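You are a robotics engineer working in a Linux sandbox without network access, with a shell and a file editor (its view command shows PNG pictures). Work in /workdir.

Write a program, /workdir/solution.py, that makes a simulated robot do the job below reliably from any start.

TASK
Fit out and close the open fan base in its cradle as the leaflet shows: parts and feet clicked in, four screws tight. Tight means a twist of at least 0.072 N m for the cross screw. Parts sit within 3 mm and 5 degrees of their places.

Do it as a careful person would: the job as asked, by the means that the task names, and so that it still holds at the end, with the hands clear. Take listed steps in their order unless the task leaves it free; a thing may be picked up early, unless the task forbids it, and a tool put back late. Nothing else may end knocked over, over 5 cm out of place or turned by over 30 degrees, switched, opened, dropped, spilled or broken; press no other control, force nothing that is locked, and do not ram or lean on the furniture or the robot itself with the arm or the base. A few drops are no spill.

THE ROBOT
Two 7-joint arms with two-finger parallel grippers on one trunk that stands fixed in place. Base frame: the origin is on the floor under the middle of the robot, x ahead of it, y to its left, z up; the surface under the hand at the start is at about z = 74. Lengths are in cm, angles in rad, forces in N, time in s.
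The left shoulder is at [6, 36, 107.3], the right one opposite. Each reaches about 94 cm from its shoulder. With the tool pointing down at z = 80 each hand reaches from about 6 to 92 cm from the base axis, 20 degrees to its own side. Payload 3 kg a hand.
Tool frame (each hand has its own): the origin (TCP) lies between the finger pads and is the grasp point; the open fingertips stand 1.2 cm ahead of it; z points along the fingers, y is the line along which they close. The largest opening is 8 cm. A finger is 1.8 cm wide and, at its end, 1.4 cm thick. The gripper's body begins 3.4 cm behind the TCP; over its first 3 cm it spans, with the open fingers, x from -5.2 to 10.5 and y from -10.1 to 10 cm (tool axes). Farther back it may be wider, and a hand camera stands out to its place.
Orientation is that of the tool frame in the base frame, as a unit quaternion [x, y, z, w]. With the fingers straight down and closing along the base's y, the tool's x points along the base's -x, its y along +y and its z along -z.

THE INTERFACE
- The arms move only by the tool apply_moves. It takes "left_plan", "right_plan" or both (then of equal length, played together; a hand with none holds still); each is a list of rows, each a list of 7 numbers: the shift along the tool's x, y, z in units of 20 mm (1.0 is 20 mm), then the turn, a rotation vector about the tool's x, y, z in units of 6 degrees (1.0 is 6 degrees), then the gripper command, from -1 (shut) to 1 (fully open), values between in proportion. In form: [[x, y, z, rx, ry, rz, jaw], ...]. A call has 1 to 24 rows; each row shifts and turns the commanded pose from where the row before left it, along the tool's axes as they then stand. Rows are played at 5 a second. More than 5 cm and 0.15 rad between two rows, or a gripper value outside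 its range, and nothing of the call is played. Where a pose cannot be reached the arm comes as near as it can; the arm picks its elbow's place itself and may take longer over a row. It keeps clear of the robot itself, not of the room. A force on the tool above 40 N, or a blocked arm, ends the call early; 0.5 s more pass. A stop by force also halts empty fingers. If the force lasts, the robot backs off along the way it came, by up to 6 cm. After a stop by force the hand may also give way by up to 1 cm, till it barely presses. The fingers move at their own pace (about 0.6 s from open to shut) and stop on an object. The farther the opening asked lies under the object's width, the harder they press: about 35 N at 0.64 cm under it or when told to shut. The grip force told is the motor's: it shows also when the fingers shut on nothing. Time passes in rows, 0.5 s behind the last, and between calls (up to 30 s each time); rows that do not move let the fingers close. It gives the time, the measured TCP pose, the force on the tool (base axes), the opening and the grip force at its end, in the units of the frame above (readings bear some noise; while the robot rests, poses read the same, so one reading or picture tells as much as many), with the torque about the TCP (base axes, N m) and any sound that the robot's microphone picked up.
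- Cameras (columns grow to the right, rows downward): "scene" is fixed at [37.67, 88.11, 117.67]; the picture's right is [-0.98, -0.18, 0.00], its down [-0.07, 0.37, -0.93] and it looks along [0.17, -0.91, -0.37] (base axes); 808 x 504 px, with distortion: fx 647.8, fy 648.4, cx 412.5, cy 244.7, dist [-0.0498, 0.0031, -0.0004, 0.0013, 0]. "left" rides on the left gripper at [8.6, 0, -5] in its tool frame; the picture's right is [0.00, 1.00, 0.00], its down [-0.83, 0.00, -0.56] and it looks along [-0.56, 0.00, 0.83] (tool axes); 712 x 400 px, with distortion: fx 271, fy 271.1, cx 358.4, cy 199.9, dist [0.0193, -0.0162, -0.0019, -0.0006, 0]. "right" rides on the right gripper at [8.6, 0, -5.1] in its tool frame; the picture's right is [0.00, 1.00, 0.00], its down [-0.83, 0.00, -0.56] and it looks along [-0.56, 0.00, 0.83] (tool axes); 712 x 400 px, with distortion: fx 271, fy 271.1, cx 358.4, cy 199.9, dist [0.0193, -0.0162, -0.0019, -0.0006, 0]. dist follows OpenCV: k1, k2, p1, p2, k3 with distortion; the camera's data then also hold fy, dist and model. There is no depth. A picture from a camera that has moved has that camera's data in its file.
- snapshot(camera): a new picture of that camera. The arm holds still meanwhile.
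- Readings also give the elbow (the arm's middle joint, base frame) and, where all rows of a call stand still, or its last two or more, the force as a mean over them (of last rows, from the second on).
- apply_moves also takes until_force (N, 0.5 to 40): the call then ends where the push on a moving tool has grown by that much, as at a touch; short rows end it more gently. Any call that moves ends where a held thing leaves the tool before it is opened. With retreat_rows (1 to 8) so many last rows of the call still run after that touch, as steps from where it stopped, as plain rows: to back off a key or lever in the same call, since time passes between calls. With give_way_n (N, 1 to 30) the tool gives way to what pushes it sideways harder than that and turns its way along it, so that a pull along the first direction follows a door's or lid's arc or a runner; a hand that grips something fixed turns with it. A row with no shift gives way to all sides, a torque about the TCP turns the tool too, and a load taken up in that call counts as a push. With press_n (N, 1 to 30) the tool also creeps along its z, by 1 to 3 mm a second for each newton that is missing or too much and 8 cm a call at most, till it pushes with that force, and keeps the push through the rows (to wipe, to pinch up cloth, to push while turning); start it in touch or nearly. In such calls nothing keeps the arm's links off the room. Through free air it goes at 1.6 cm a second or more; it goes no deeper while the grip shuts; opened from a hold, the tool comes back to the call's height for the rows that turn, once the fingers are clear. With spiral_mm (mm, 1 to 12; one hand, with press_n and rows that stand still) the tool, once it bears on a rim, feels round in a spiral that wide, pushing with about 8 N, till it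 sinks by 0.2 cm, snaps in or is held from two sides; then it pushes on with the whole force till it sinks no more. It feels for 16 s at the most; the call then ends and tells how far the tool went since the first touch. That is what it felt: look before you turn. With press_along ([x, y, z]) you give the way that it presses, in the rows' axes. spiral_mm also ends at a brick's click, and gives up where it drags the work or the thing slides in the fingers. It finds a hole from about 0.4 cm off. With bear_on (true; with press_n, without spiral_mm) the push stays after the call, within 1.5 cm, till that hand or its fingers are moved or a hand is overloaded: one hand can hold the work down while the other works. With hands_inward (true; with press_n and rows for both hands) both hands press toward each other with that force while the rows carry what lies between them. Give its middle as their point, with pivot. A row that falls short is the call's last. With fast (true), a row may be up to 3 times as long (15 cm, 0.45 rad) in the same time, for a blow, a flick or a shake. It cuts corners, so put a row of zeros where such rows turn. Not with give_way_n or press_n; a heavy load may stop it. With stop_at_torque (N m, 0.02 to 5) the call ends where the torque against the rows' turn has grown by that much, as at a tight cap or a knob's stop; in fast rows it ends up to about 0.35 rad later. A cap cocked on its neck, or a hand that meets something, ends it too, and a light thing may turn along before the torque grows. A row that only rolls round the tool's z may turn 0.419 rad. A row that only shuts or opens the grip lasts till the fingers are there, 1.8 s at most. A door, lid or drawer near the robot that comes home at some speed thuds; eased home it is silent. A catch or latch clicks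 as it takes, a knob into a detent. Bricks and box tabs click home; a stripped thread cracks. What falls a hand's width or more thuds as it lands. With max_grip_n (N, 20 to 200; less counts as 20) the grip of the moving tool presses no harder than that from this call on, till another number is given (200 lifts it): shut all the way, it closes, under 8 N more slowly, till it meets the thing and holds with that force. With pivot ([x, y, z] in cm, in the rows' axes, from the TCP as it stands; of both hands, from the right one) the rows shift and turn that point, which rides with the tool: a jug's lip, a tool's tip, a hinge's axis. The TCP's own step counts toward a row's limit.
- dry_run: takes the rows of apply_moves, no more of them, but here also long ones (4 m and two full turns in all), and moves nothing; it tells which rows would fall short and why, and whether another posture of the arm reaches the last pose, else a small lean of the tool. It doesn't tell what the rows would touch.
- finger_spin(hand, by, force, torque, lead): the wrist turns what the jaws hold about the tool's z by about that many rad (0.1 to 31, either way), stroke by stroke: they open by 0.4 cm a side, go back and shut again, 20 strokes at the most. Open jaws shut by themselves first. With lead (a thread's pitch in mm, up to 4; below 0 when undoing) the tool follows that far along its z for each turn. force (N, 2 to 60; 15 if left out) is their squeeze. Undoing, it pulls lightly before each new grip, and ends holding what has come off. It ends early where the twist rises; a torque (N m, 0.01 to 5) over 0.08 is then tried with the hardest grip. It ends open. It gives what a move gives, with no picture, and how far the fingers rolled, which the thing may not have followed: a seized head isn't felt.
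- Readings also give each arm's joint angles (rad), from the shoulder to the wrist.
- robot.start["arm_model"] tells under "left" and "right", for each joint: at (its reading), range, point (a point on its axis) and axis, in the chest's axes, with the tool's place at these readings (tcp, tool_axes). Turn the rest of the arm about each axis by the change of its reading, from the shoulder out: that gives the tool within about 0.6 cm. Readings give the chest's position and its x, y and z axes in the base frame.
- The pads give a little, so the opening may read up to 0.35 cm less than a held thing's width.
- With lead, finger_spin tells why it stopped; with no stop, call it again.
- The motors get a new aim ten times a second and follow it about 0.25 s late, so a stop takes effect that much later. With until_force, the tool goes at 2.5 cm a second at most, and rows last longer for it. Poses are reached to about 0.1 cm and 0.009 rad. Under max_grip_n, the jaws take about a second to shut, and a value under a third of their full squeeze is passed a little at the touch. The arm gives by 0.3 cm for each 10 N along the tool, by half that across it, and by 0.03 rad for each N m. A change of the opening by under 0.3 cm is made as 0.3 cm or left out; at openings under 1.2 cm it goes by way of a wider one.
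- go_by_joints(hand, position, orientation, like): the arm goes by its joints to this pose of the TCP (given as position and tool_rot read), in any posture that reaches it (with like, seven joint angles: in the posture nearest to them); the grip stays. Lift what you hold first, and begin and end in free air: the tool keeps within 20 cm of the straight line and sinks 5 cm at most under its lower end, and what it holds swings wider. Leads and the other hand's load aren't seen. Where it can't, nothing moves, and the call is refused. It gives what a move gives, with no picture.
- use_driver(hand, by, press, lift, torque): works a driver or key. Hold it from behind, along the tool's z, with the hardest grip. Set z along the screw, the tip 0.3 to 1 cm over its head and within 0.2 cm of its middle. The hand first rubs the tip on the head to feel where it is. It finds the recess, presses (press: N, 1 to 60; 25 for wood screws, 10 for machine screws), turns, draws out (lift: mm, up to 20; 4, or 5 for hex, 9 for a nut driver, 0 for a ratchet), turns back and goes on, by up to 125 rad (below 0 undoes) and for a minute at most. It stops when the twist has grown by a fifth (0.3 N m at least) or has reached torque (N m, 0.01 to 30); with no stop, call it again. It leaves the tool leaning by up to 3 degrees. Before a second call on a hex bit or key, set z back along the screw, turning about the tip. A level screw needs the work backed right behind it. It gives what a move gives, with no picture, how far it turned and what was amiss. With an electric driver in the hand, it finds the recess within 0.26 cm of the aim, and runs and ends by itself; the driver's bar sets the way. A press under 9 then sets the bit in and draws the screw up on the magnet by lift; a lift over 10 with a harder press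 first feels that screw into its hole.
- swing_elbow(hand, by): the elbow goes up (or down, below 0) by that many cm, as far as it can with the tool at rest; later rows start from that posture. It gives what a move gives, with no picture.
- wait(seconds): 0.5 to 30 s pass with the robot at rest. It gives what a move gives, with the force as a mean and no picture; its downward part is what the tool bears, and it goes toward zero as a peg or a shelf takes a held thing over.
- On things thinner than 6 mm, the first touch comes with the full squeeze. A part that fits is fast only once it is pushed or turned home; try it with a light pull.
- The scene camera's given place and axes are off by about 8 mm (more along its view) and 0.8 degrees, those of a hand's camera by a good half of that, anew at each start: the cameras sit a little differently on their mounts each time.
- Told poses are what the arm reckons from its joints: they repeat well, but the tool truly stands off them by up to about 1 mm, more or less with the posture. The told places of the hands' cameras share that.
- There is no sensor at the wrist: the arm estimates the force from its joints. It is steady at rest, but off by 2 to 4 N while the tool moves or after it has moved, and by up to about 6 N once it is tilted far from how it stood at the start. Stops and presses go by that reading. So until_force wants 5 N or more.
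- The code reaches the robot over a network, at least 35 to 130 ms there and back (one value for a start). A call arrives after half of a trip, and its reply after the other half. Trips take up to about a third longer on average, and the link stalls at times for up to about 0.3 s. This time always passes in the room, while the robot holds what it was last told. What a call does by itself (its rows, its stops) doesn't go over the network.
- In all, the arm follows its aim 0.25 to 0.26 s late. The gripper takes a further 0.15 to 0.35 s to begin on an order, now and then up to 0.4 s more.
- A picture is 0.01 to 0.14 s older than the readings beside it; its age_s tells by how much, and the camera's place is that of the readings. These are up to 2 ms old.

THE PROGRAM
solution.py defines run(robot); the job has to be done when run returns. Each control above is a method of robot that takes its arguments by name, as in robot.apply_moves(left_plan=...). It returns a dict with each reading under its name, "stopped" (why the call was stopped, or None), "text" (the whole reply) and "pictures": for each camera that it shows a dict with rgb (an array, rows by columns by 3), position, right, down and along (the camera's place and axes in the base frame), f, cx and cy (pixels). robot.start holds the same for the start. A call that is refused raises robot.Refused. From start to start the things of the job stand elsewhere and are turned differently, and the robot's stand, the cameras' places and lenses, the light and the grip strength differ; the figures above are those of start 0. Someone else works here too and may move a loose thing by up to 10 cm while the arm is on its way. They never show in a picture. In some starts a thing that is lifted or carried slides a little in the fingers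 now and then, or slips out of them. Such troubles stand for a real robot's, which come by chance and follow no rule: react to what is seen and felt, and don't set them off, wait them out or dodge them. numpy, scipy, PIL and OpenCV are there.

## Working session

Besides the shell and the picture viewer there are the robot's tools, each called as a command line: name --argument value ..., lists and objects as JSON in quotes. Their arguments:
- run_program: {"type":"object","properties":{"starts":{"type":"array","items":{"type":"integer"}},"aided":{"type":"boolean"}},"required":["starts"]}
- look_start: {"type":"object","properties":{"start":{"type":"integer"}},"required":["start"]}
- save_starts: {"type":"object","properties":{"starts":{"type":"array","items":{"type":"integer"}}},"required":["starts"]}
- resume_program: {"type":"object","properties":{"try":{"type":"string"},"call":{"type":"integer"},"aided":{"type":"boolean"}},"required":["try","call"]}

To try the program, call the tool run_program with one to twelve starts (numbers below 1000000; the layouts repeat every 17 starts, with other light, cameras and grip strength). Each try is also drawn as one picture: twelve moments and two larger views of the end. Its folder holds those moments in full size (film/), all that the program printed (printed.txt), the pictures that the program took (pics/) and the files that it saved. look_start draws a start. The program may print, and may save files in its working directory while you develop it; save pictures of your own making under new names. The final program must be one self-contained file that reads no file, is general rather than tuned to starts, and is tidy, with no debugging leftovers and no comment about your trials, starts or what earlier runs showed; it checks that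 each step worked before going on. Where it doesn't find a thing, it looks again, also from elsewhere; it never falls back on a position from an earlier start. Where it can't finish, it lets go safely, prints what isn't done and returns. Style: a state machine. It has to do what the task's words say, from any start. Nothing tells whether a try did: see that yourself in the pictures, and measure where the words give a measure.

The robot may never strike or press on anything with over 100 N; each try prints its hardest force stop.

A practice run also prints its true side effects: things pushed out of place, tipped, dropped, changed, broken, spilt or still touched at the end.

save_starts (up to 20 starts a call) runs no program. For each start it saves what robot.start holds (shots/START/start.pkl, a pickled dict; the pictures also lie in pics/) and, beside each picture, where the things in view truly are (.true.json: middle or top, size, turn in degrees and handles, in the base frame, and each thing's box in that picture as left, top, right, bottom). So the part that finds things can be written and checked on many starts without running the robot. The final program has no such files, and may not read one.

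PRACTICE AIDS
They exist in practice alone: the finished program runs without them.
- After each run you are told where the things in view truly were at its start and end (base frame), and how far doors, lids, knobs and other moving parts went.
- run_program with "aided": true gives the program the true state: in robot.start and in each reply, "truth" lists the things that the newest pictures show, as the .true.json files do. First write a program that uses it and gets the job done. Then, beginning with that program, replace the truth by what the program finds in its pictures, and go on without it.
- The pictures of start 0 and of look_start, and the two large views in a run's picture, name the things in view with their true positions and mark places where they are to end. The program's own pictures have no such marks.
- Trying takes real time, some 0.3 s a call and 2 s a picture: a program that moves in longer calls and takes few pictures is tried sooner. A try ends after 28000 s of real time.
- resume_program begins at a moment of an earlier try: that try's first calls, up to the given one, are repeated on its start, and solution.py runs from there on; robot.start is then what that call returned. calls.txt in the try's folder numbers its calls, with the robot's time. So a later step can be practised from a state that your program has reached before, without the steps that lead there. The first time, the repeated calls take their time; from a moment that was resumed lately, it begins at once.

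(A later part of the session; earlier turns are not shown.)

```bash
cd /workdir; ls; ls dev dev/src; wc -l dev/src/*
```

```text
dev
pics
runs
shots
solution.py
start0
dev:
ba1.pkl
ba1.py
cal.pkl
cr0.pkl
e.py
e1.py
e10.py
e11.py
e2.py
e3.py
e4.py
e5.py
e6.py
e7.py
e8.py
e9.py
ed.py
geo.py
ins.py
ins2.py
l.sh
lay.py
lint.py
mk.sh
mont.py
off.py
p.py
par.sh
rec.py
src
t1.py
t10.py
t11.py
t12.py
t13.py
t14.py
t15.py
t16.py
t2.py
t20.py
t21.py
t22.py
t23.py
t24.py
t25.py
t26.py
t27.py
t28.py
t29.py
t3.py
t30.py
t31.py
t32.py
t33.py
t34.py
t35.py
t36.py
t37.py
t38.py
t39.py
t4.py
t40.py
t41.py
t42.py
t43.py
t44.py
t45.py
t46.py
t47.py
t48.py
t49.py
t5.py
t50.py
t51.py
t52.py
t53.py
t54.py
t55.py
t6.py
t7.py
t8.py
t9.py
tw.py
two.sh
v.py
xlib.py

dev/src:
00_head.py
10_shapes.py
12_models.py
20_see.py
22_spots.py
24_fit.py
26_find.py
30_arm.py
40_plan.py
42_grasp.py
50_hands.py
60_job.py
   103 dev/src/00_head.py
    56 dev/src/10_shapes.py
    98 dev/src/12_models.py
   181 dev/src/20_see.py
    73 dev/src/22_spots.py
    55 dev/src/24_fit.py
   210 dev/src/26_find.py
   337 dev/src/30_arm.py
    62 dev/src/40_plan.py
   162 dev/src/42_grasp.py
   286 dev/src/50_hands.py
   401 dev/src/60_job.py
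  2024 total
```

```bash
cd /workdir; cat dev/src/60_job.py
```

```text
# ---------------------------------------------------------------------------------- the job

STOCK = {PLATE: 1, DRIVER: 1, CAPACITOR: 1, TERMINAL: 1, SWITCH: 1, FOOT: 3, SCREW: 4}
# The parts in the leaflet's order: the mouth of each pocket, the yaws at which the part may sit
# in it, and the hand's yaw against the part that takes it by its narrow sides.
POCKETS = {CAPACITOR: ((0, 5.6, 77.8), [0], 90), SWITCH: ((0, -0.4, 77.8), [0, 180], 90),
           TERMINAL: ((0, -5.9, 77.8), [0, 180], 0)}
SCREW_LOOSE, SCREW_DOWN, FOOT_HOME = 79.9, 79.42, 80.4       # heights of their middles
HEAD_ABOVE_RIM, PITCH = 0.31, 0.08                           # of a seated screw; of its thread
TWIST = 0.2                                                  # N m, well above what is asked and the noise
MOST_FAILURES, MOST_STEPS = 6, 90


class Job(Bench):
    """The state machine. Each state does one step and checks it; next_state reads off what is left."""

    def __init__(self, robot):
        super().__init__(robot)
        self.tours = 0
        self.ruled_out = []                                  # sightings that a close look did not bear out
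        self.screws = ['out'] * len(SCREW_HOLES)             # then 'loose', 'down' and 'tight'
        self.plate_home = self.driver_home = None            # where these were first taken from
        self.bad_spots = []                                  # where the screwdriver could not be turned in the fingers
        self.failures = collections.Counter()                # of each state, in a row

    def lacking(self, shape):
        return STOCK[shape] - self.count(shape) - len(self.loose(shape))

    def next_step(self):
        """The leaflet's next step, and the shape of the loose thing that it needs."""
        for shape in POCKETS:
            if not self.count(shape):
                return self.fit_part, shape
        if not self.count(PLATE):
            raised = self.plate_home and any(plate.pose.p[2] > TABLE + 0.6 for plate in self.loose(PLATE))
            return self.restore_plate if raised else self.fit_plate, PLATE
        if 'loose' in self.screws:
            return self.run_down, None
        if 'out' in self.screws:
            return self.set_screw, SCREW
        if 'down' in self.screws:
            return (self.take_driver, DRIVER) if self.failures[self.tighten] < MOST_FAILURES else (None, None)
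        if self.count(FOOT) < STOCK[FOOT]:
            return self.fit_foot, FOOT
        return None, None

    def next_state(self):
        (step, shape), arm = self.next_step(), self.carrier
        if not self.cradle:
            return self.find_cradle
        if arm and arm.load.shape is DRIVER:
            x, y, z = arm.load.pose.inv()(PADS)
            firm = np.hypot(x, y) < 0.9 and 5 < z < 7.6 and arm.width > arm.pick.width - 0.2
            return self.tighten if step == self.take_driver and firm else self.return_driver
        if arm:
            return self.put_back
        if step and self.doubted:
            return self.check_neighbour
        if step and any(map(self.lacking, STOCK)) and (self.failures[self.search] < 3 or (shape and not self.loose(shape))):
            return self.search
        if self.blocker:
            return self.make_room
        return self.restore_driver if self.driver_astray() and self.failures[self.restore_driver] < 4 else step

    def find_cradle(self):
        cradle, score = find_cradle([arm.shoot() for arm in self.arms])
        if score < 0.45:
            for arm in self.arms:
                arm.go(np.array([55.0, 16 * arm.sign, arm.pos[2] + 2]))
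            raise Trouble('the cradle was not seen')
        self.cradle = self.base = cradle

    def tour(self):
        """Both hands look over the bench, each time from a little elsewhere; at first this calibrates the cameras."""
        aside = ring(2.5 * min(self.tours, 1), 0, 5)[2 * self.tours % 5]
        self.tours += 1
        views = []
        for arm in sorted(self.arms[::-1], key=lambda arm: arm.parked):
            own = [self.look(arm, *station(arm, self.cradle.moved(aside), *stop)) for stop in TOURS[arm.side]]
            if not arm.cradle:
                cradle, base, good = calibrate(arm, own, self.cradle)
                if good < 25:
                    arm.mount = Pose()
                    raise Trouble(f'the {arm.side} camera did not make out the cradle')
                self.cradle, self.base, arm.cradle = cradle, base, cradle
            views += own
        return views

    def search(self):
        """Looks for the things that lack: round the place where one was lost, else over the whole bench."""
        views, yaws = [], [70 * self.tours]
        for _ in range(0 if self.lost is None else 2):
            views += self.look_closely(self.lost + UP * (1 - self.ground().gap(self.lost)), self.ground(), 1.5, yaws)
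        if not views or self.failures[self.search]:
            views += self.tour()
        views = [view.in_frame(view.arm.cradle @ self.cradle.inv()) for view in views]
        survey = Survey(views, self.cradle, self.ground([]), self.lost, HOLDER_TOP if self.tours == 1 else RIM_TOP)
        for shape in filter(self.lacking, STOCK):
            decoys = 2 * [thing.pose.p for thing in self.ruled_out if thing.shape is shape]
            decoys += list(self.round_marks()) if shape is SCREW else []
            found = survey.find(shape, self.lacking(shape), self.support(shape), self.others(), decoys)
            for thing in found[:self.lacking(shape) + 5]:
                if self.lacking(shape) and not any(other.covers(thing.pose.p, 0.3) for other in self.others()):
                    self.ruled_out.append(thing)
                    if (thing.score > SURE and self.lost is None) or self.inspect(thing):
                        self.things.append(self.ruled_out.pop())
        if any(map(self.lacking, STOCK)):
            raise Trouble('not found: ' + ', '.join(shape.name for shape in filter(self.lacking, STOCK)))
        self.lost = None

    def check_neighbour(self):
        self.confirm(self.doubted.pop())

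    def make_room(self):
        thing, self.blocker = self.blocker, None
        self.shift(self.confirm(thing))

    def put_back(self):
        arm = self.carrier
        racks = arm.load.shape is SCREW and arm.pick.lean is not None and not self.failures[self.put_back]
        move = self.plan_racking([arm.pick], self.ground()) if racks else None
        if move:
            return self.rack(move)
        self.set_down(arm, arm.pick.pos, arm.pick.angles)

    def fit_part(self):
        shape = self.next_step()[1]
        place, yaws, spin = POCKETS[shape]
        part = self.fetch(shape)
        picks = [pick for pick in self.picks(part) if pick.spin % 180 == spin]
        move = plan_move(picks, self.ground_round(part), shape, self.base([place]) - 0.8 * UP, yaws, most_lean=33)
        if not move:
            return self.shift(part)
        arm, mouth = move.pick.arm, Pose(place, move.turn)
        self.measure_base(arm, move.angles)
        self.take(part, move.pick)
        for _ in range(3):
            arm.load = follow_load(arm.load, arm.pick.hold, self.sight(arm, self.base @ mouth, 1.2, 0.55))
            if self.offer(arm, self.base @ mouth) > 0.2:
                arm.push_home()
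            if arm.clicked:
                self.fitted.append(Thing(shape, self.base.inv() @ arm.tool @ arm.load.pose))
                return arm.release()
            arm.rise(2.5)
            self.measure_base(arm, move.angles)
        raise Trouble(f'the {shape.name} did not click in')

    def fit_plate(self):
        plate, lid = self.loose(PLATE)[0], Thing(PLATE, self.base)
        for thing in self.things:
            corners = thing.pose(thing.shape.corners)
            if thing.shape.small and (lid.covers(thing.pose.p, 0.4) or any(plate.covers(p, 0.6) for p in corners)):
                self.blocker = thing
                return
        self.confirm(plate)
        move = plan_move(self.picks(plate), self.ground_round(plate), PLATE, self.base([PLATE_TOP * UP]),
                         [self.base.yaw], most_lean=33)
        if not move:
            return self.shift(plate)
        arm, self.plate_home = move.pick.arm, self.plate_home or plate.pose
        self.measure_base(arm, move.angles)
        self.take(plate, move.pick)
        for nudge in NUDGES:
            arm.load = follow_load(arm.load, arm.pick.hold, self.sight(arm, self.base.moved(RIM_TOP * UP), 1.2, 0.0))
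            if self.offer(arm, self.base.moved(RIM_TOP * UP), nudge) > 0.16:
                break
            arm.rise(1.0)
        self.let_go(arm)
        views = self.look_at_ends(arm, move.angles, 7, 13)
        seen = recheck(PLATE, views, self.things.pop().pose, (0.3, 0.3, 0.1, 1.5, 1.5, 2))
        if seen.pose(PLATE_EDGE)[:, 2].max() > RIM_TOP + 0.02:
            self.things.append(seen)
            raise Trouble('the plate did not sink into the rim')
        self.base = Pose.level(*seen.pose.p[:2], seen.pose.yaw)
        self.fitted.append(Thing(PLATE, Pose(PLATE_TOP * UP)))

    def restore_plate(self):
        """Takes a plate that lies on the rim or the cradle back to the bench, so that the base can be seen again."""
        plate, home = self.fetch(PLATE), self.plate_home
        move = plan_move(self.picks(plate), self.ground_round(plate), PLATE, home([PLATE.tip]), [home.yaw], most_lean=33)
        if not move:
            self.blame_neighbour(plate)
        self.take(plate, move.pick)
        self.set_down(move.pick.arm, move.pos, move.angles)

    def fill_hole(self, shape, holes, height, most_lean, depth):
        """Brings a loose screw or foot into one of the plate's holes, or first into a better lie."""
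        thing = self.fetch(shape)
        tips = self.base(self.free_holes(holes) * [1, 1, 0] + height * UP + shape.tip)
        move = plan_move(self.picks(thing), self.ground_round(thing), shape, tips, most_lean=most_lean)
        if not move:
            return self.shift(thing)
        index = apart(self.base(holes), move.spot).argmin()
        self.take(thing, move.pick)
        self.stick_in(move.pick.arm, holes[index] + PLATE_TOP * UP, move.turn, depth)
        self.fitted.append(Thing(shape, Pose(holes[index] + height * UP)))
        if shape is SCREW:
            self.screws[index] = 'loose'
        move.pick.arm.release()

    def set_screw(self):
        self.fill_hole(SCREW, SCREW_HOLES, SCREW_LOOSE, 30, 0.33)

    def fit_foot(self):
        self.fill_hole(FOOT, FOOT_HOLES, FOOT_HOME, 24, 0.12)

    def find_head(self, view, index, height):
        """The middle of a screw that stands in its hole."""
        self.track_base([view])
        expected = self.base @ Pose(SCREW_HOLES[index] + height * UP)
        seen = recheck(SCREW_HEAD, [view], expected, (0.12, 0.12, 0.01, 0.1, 0.1, 0.1))
        return seen.pose.p if seen.score > 0.3 else expected.p

    def run_down(self):
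        """Spins a loose screw down with the fingertips, which ride just above the rim, and feels how high it stands."""
        index, screw = self.screws.index('loose'), self.fitted[-1]
        pos = self.base(SCREW_HOLES[index] + (RIM_TOP + 3.7) * UP)
        arm = max(self.arms, key=lambda arm: min(arm.posture(pos, np.zeros(3))[0], 3) - arm.parked)
        self.travel(arm, pos, np.zeros(3), 1.8)
        head = self.find_head(arm.shoot(), index, screw.pose.p[2])
        arm.settle(at_height(head, RIM_TOP + 2.4), arm.angles)
        arm.touch(1.8)
        rim = arm.tool.p[2]
        start = heading(pos - arm.shoulder) + arm.twist_range.mean() + STROKE / 2
        for _ in range(3):
            arm.settle(at_height(head, rim + 0.14), arm.angles * [1, 0, 0])
            for _ in range(int(np.clip((screw.pose.p[2] - SCREW_DOWN) / PITCH * 360 / STROKE + 1, 2, 9))):
                if not arm.stroke(start):
                    break
            arm.rise(1.2)
            arm.go(arm.pos, np.zeros(3))
            arm.grip(0.0)
            arm.touch(1.6)
            proud = arm.tool.p[2] - rim - HEAD_ABOVE_RIM
            screw.pose = Pose(SCREW_HOLES[index] + (SCREW_DOWN + max(proud, 0)) * UP)
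            arm.rise(1.2)
            if proud < -0.22:
                self.screws[index], self.lost = 'out', head
                self.fitted.remove(screw)
                raise Trouble('a screw has left its hole')
            if proud < 0.05:
                self.screws[index] = 'down'
                return
            arm.grip(1.8)
        raise Trouble('a screw did not go down')

    def show_driver(self, arm, tip, yaw):
        """Holds the screwdriver upright with its tip at a point, and sees how it sits in the fingers."""
        angles = np.array([yaw, arm.lean, 0])
        view = self.look(arm, tip - hand_rot(angles) @ arm.load.pose(DRIVER.tip), angles)
        arm.load = follow_driver(arm.load, view)
        if arm.load.score < 0.3:
            raise Trouble('the screwdriver was not made out in the fingers')
        return view

    def swivel(self, arm, lean):
        """Lets a wall hold the screwdriver's tip, and turns the hand about its pads to another pitch."""
        spot, yaw = plan_swivel(arm, self.cradle, self.ground(), self.things, lean, self.bad_spots)
        self.bad_spots.append(spot)
        self.show_driver(arm, spot + 3.5 * UP, yaw)
        if abs(arm.lean - arm.angles[1]) > 12:
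            return
        angles = np.array([yaw, arm.lean, 0])
        pos = spot + BIT_POINT * UP - hand_rot(angles) @ arm.load.pose(DRIVER.tip)
        arm.go(pos + 3 * UP, angles, step=2.0)
        if not arm.touch(4.2) or arm.pos[2] > pos[2] + 0.9:
            raise Trouble('the screwdriver did not meet the bench')
        toward = rot('Z', yaw) @ [np.sign(lean - arm.lean), 0, 0]
        pads = arm.tool(PADS) + 0.3 * UP + toward
        steps = lattice([yaw], span(arm.lean, lean, 3), [0])
        arm.go(arm.pos + 0.3 * UP)
        arm.follow([(pads - hand_rot(step) @ PADS, step) for step in steps], step=0.4)
        arm.load.pose = Pose(PADS, rot('Y', lean - arm.lean)) @ Pose(-PADS) @ arm.load.pose
        arm.rise(3.0)
        self.show_driver(arm, arm.tip, yaw)
        if abs(arm.lean - lean) > 8:
            raise Trouble('the screwdriver did not turn in the fingers')
        self.bad_spots.pop()

    def take_driver(self):
        driver = self.fetch(DRIVER)
        above = self.base(SCREW_HOLES + (PLATE_TOP + 20) * UP)
        picks = self.picks(driver, arms=[arm for arm in self.arms if arm.posture(above, np.zeros(3))[0].min() > 0.5])
        if not picks:
            self.blame_neighbour(driver)
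        pick = min(picks, key=lambda pick: pick.cost + abs(pick.lean) / 60 + (pick.lean > 0))
        self.take(driver, pick)
        self.driver_home = self.driver_home or driver.pose

    def tighten(self):
        """Sets the bit on a seated screw and turns till it has dropped into the cross and the twist has risen."""
        arm, index, retry = self.carrier, self.screws.index('down'), self.failures[self.tighten] % 3
        if abs(arm.lean) > 8:
            return self.swivel(arm, 0)
        hole = self.base(SCREW_HOLES[index] + PLATE_TOP * UP)
        yaw = heading(hole - arm.shoulder) + arm.twist_range.mean() + 110 - 20 * retry
        spots, clutter = self.plain_spots(hole, yaw, 1.0)
        view = self.show_driver(arm, spots[clutter.argmin()] + rot('Z', yaw) @ [-1.0, 0, 2.8], yaw)
        if abs(arm.lean) > 8:
            return
        bit = recheck(BIT, [view.in_frame(view.tool)], arm.load.pose, (0.35, 0.1, 0.01, 0.01, 0.01, 0.01))
        off = (bit.pose.p - arm.load.pose.p) * [(0.6, 0.2, 1.0)[retry], 1, 0] * (bit.score > 0.25)
        aim = self.find_head(view, index, SCREW_DOWN) + 2.1 * UP - arm.tool.R @ off
        arm.settle(*arm.placing(Pose(aim, rot('Z', (arm.tool @ arm.load.pose).yaw))))
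        if not arm.touch(2.2, force=5):
            raise Trouble('the screwdriver did not meet a screw')
        twists, idle, tip = [0.0] * 3, np.mean(arm.idle_twists[-16:]), (arm.load.pose(DRIVER.tip) + off).tolist()
        while np.mean(twists[-3:]) < TWIST and arm.posture(arm.pos, arm.angles)[1] > 12 and len(twists) < 36:
            arm.press(9, 2, turn=-3 * arm.tool.R[2], pivot=tip)
            twists.append(arm.read('moment')[2] - idle)
        arm.press(5, 2, turn=3.5 * arm.tool.R[2], pivot=tip)
        arm.rise(3.0, step=1.0)
        if np.mean(twists[-3:]) < TWIST:
            raise Trouble('the screwdriver did not get a screw tight')
        self.screws[index] = 'tight'

    def driver_astray(self):
        ends = [DRIVER.tip, -DRIVER.tip]
        return self.driver_home and any(apart(d.pose(ends), self.driver_home(ends)).max() > 3.2 for d in self.loose(DRIVER))

    def way_home(self, pick, ground):
        """The cost and the hand's pose for laying the screwdriver in its place as some grasp holds it."""
        shifts = lattice([0], span(-1.5, 1.5, 0.5), [0])
        side = np.sign(pick.lean)
        angles = [heading(side * self.driver_home.R[:, 2]), pick.lean - side * self.driver_home.tilt, 0]
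        pos = self.driver_home.p + shifts - hand_rot(angles) @ pick.hold.p
        angles = pick.arm.unwound(pos, np.tile(angles, (len(pos), 1)))
        cost = np.minimum(pose_cost(pick.arm, ground, pos, angles, pick.opening), 99) + apart(shifts, 0) / 4
        return cost.min(), pos[cost.argmin()], angles[cost.argmin()]

    def return_driver(self):
        """Lays the screwdriver down where it was, tip first."""
        arm = self.carrier
        side = np.sign(arm.pick.lean)
        if not -5 < side * (arm.pick.lean - arm.lean) < 18:
            return self.swivel(arm, arm.pick.lean - 10 * side)
        self.set_down(arm, *self.way_home(arm.pick, self.ground())[1:])
        self.confirm(self.things[-1])

    def restore_driver(self):
        """Takes a screwdriver that has fallen or rolled back to its place, by any part of its handle."""
        driver = self.fetch(DRIVER)
        ground = self.ground_round(driver)
        picks = self.weighed([pick._replace(cost=pick.cost + down / 2, hold=pick.hold @ Pose(down * UP))
                              for arm in self.arms for down in (0, 1.5, 3)
                              for pick in plan_picks(arm, ground, Thing(DRIVER, driver.pose @ Pose(-down * UP)), False)])
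        if not picks:
            self.blame_neighbour(driver)
        self.take(driver, min(picks, key=lambda pick: pick.cost + self.way_home(pick, ground)[0]))
        self.return_driver()
        if self.driver_astray():
            raise Trouble('the screwdriver is not back in its place')

    def recover(self, trouble):
        """Frees the hands after a failed step."""
        for arm in self.arms:
            if isinstance(trouble, Slip) and arm.load:
                self.lost, arm.load = arm.tool(arm.load.pose.p), None
            if not arm.parked:
                arm.sync()
                if not arm.load and arm.jaw == 0:
                    arm.grip(arm.width + 1.2)
                arm.rise(2.0)

    def attempt(self, action, *arguments):
        """Runs an action. Gives the trouble that it met, if any."""
        try:
            action(*arguments)
        except (Trouble, self.robot.Refused) as trouble:
            print(f'{action.__name__}: {trouble}')
            return trouble
        return None

    def report(self):
        left = [f'the {shape.name} is not in' for shape in [*POCKETS, PLATE] if not self.count(shape)]
        left += [f'a screw is {stage}, not tight' for stage in self.screws if stage != 'tight']
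        left += ['a foot is not in'] * (STOCK[FOOT] - self.count(FOOT))
        left += ['the screwdriver is not back in its place'] * bool(self.driver_astray() or self.lacking(DRIVER))
        print('Not done: ' + '; '.join(left) if left else 'Done: parts, plate and feet are in and the screws are tight.')

    def run(self):
        for _ in range(MOST_STEPS):
            state = self.next_state()
            if state is None or self.failures[state] >= MOST_FAILURES:
                break
            trouble = self.attempt(state)
            self.failures[state] = self.failures[state] + 1 if trouble else 0
            if trouble:
                self.attempt(self.recover, trouble)
        arm = self.carrier
        if arm:
            self.attempt(self.set_down, arm, arm.pick.pos, arm.pick.angles)
        for arm in self.arms if self.cradle else ():
            self.attempt(self.park, arm)
        self.report()


def run(robot):
    Job(robot).run()
```

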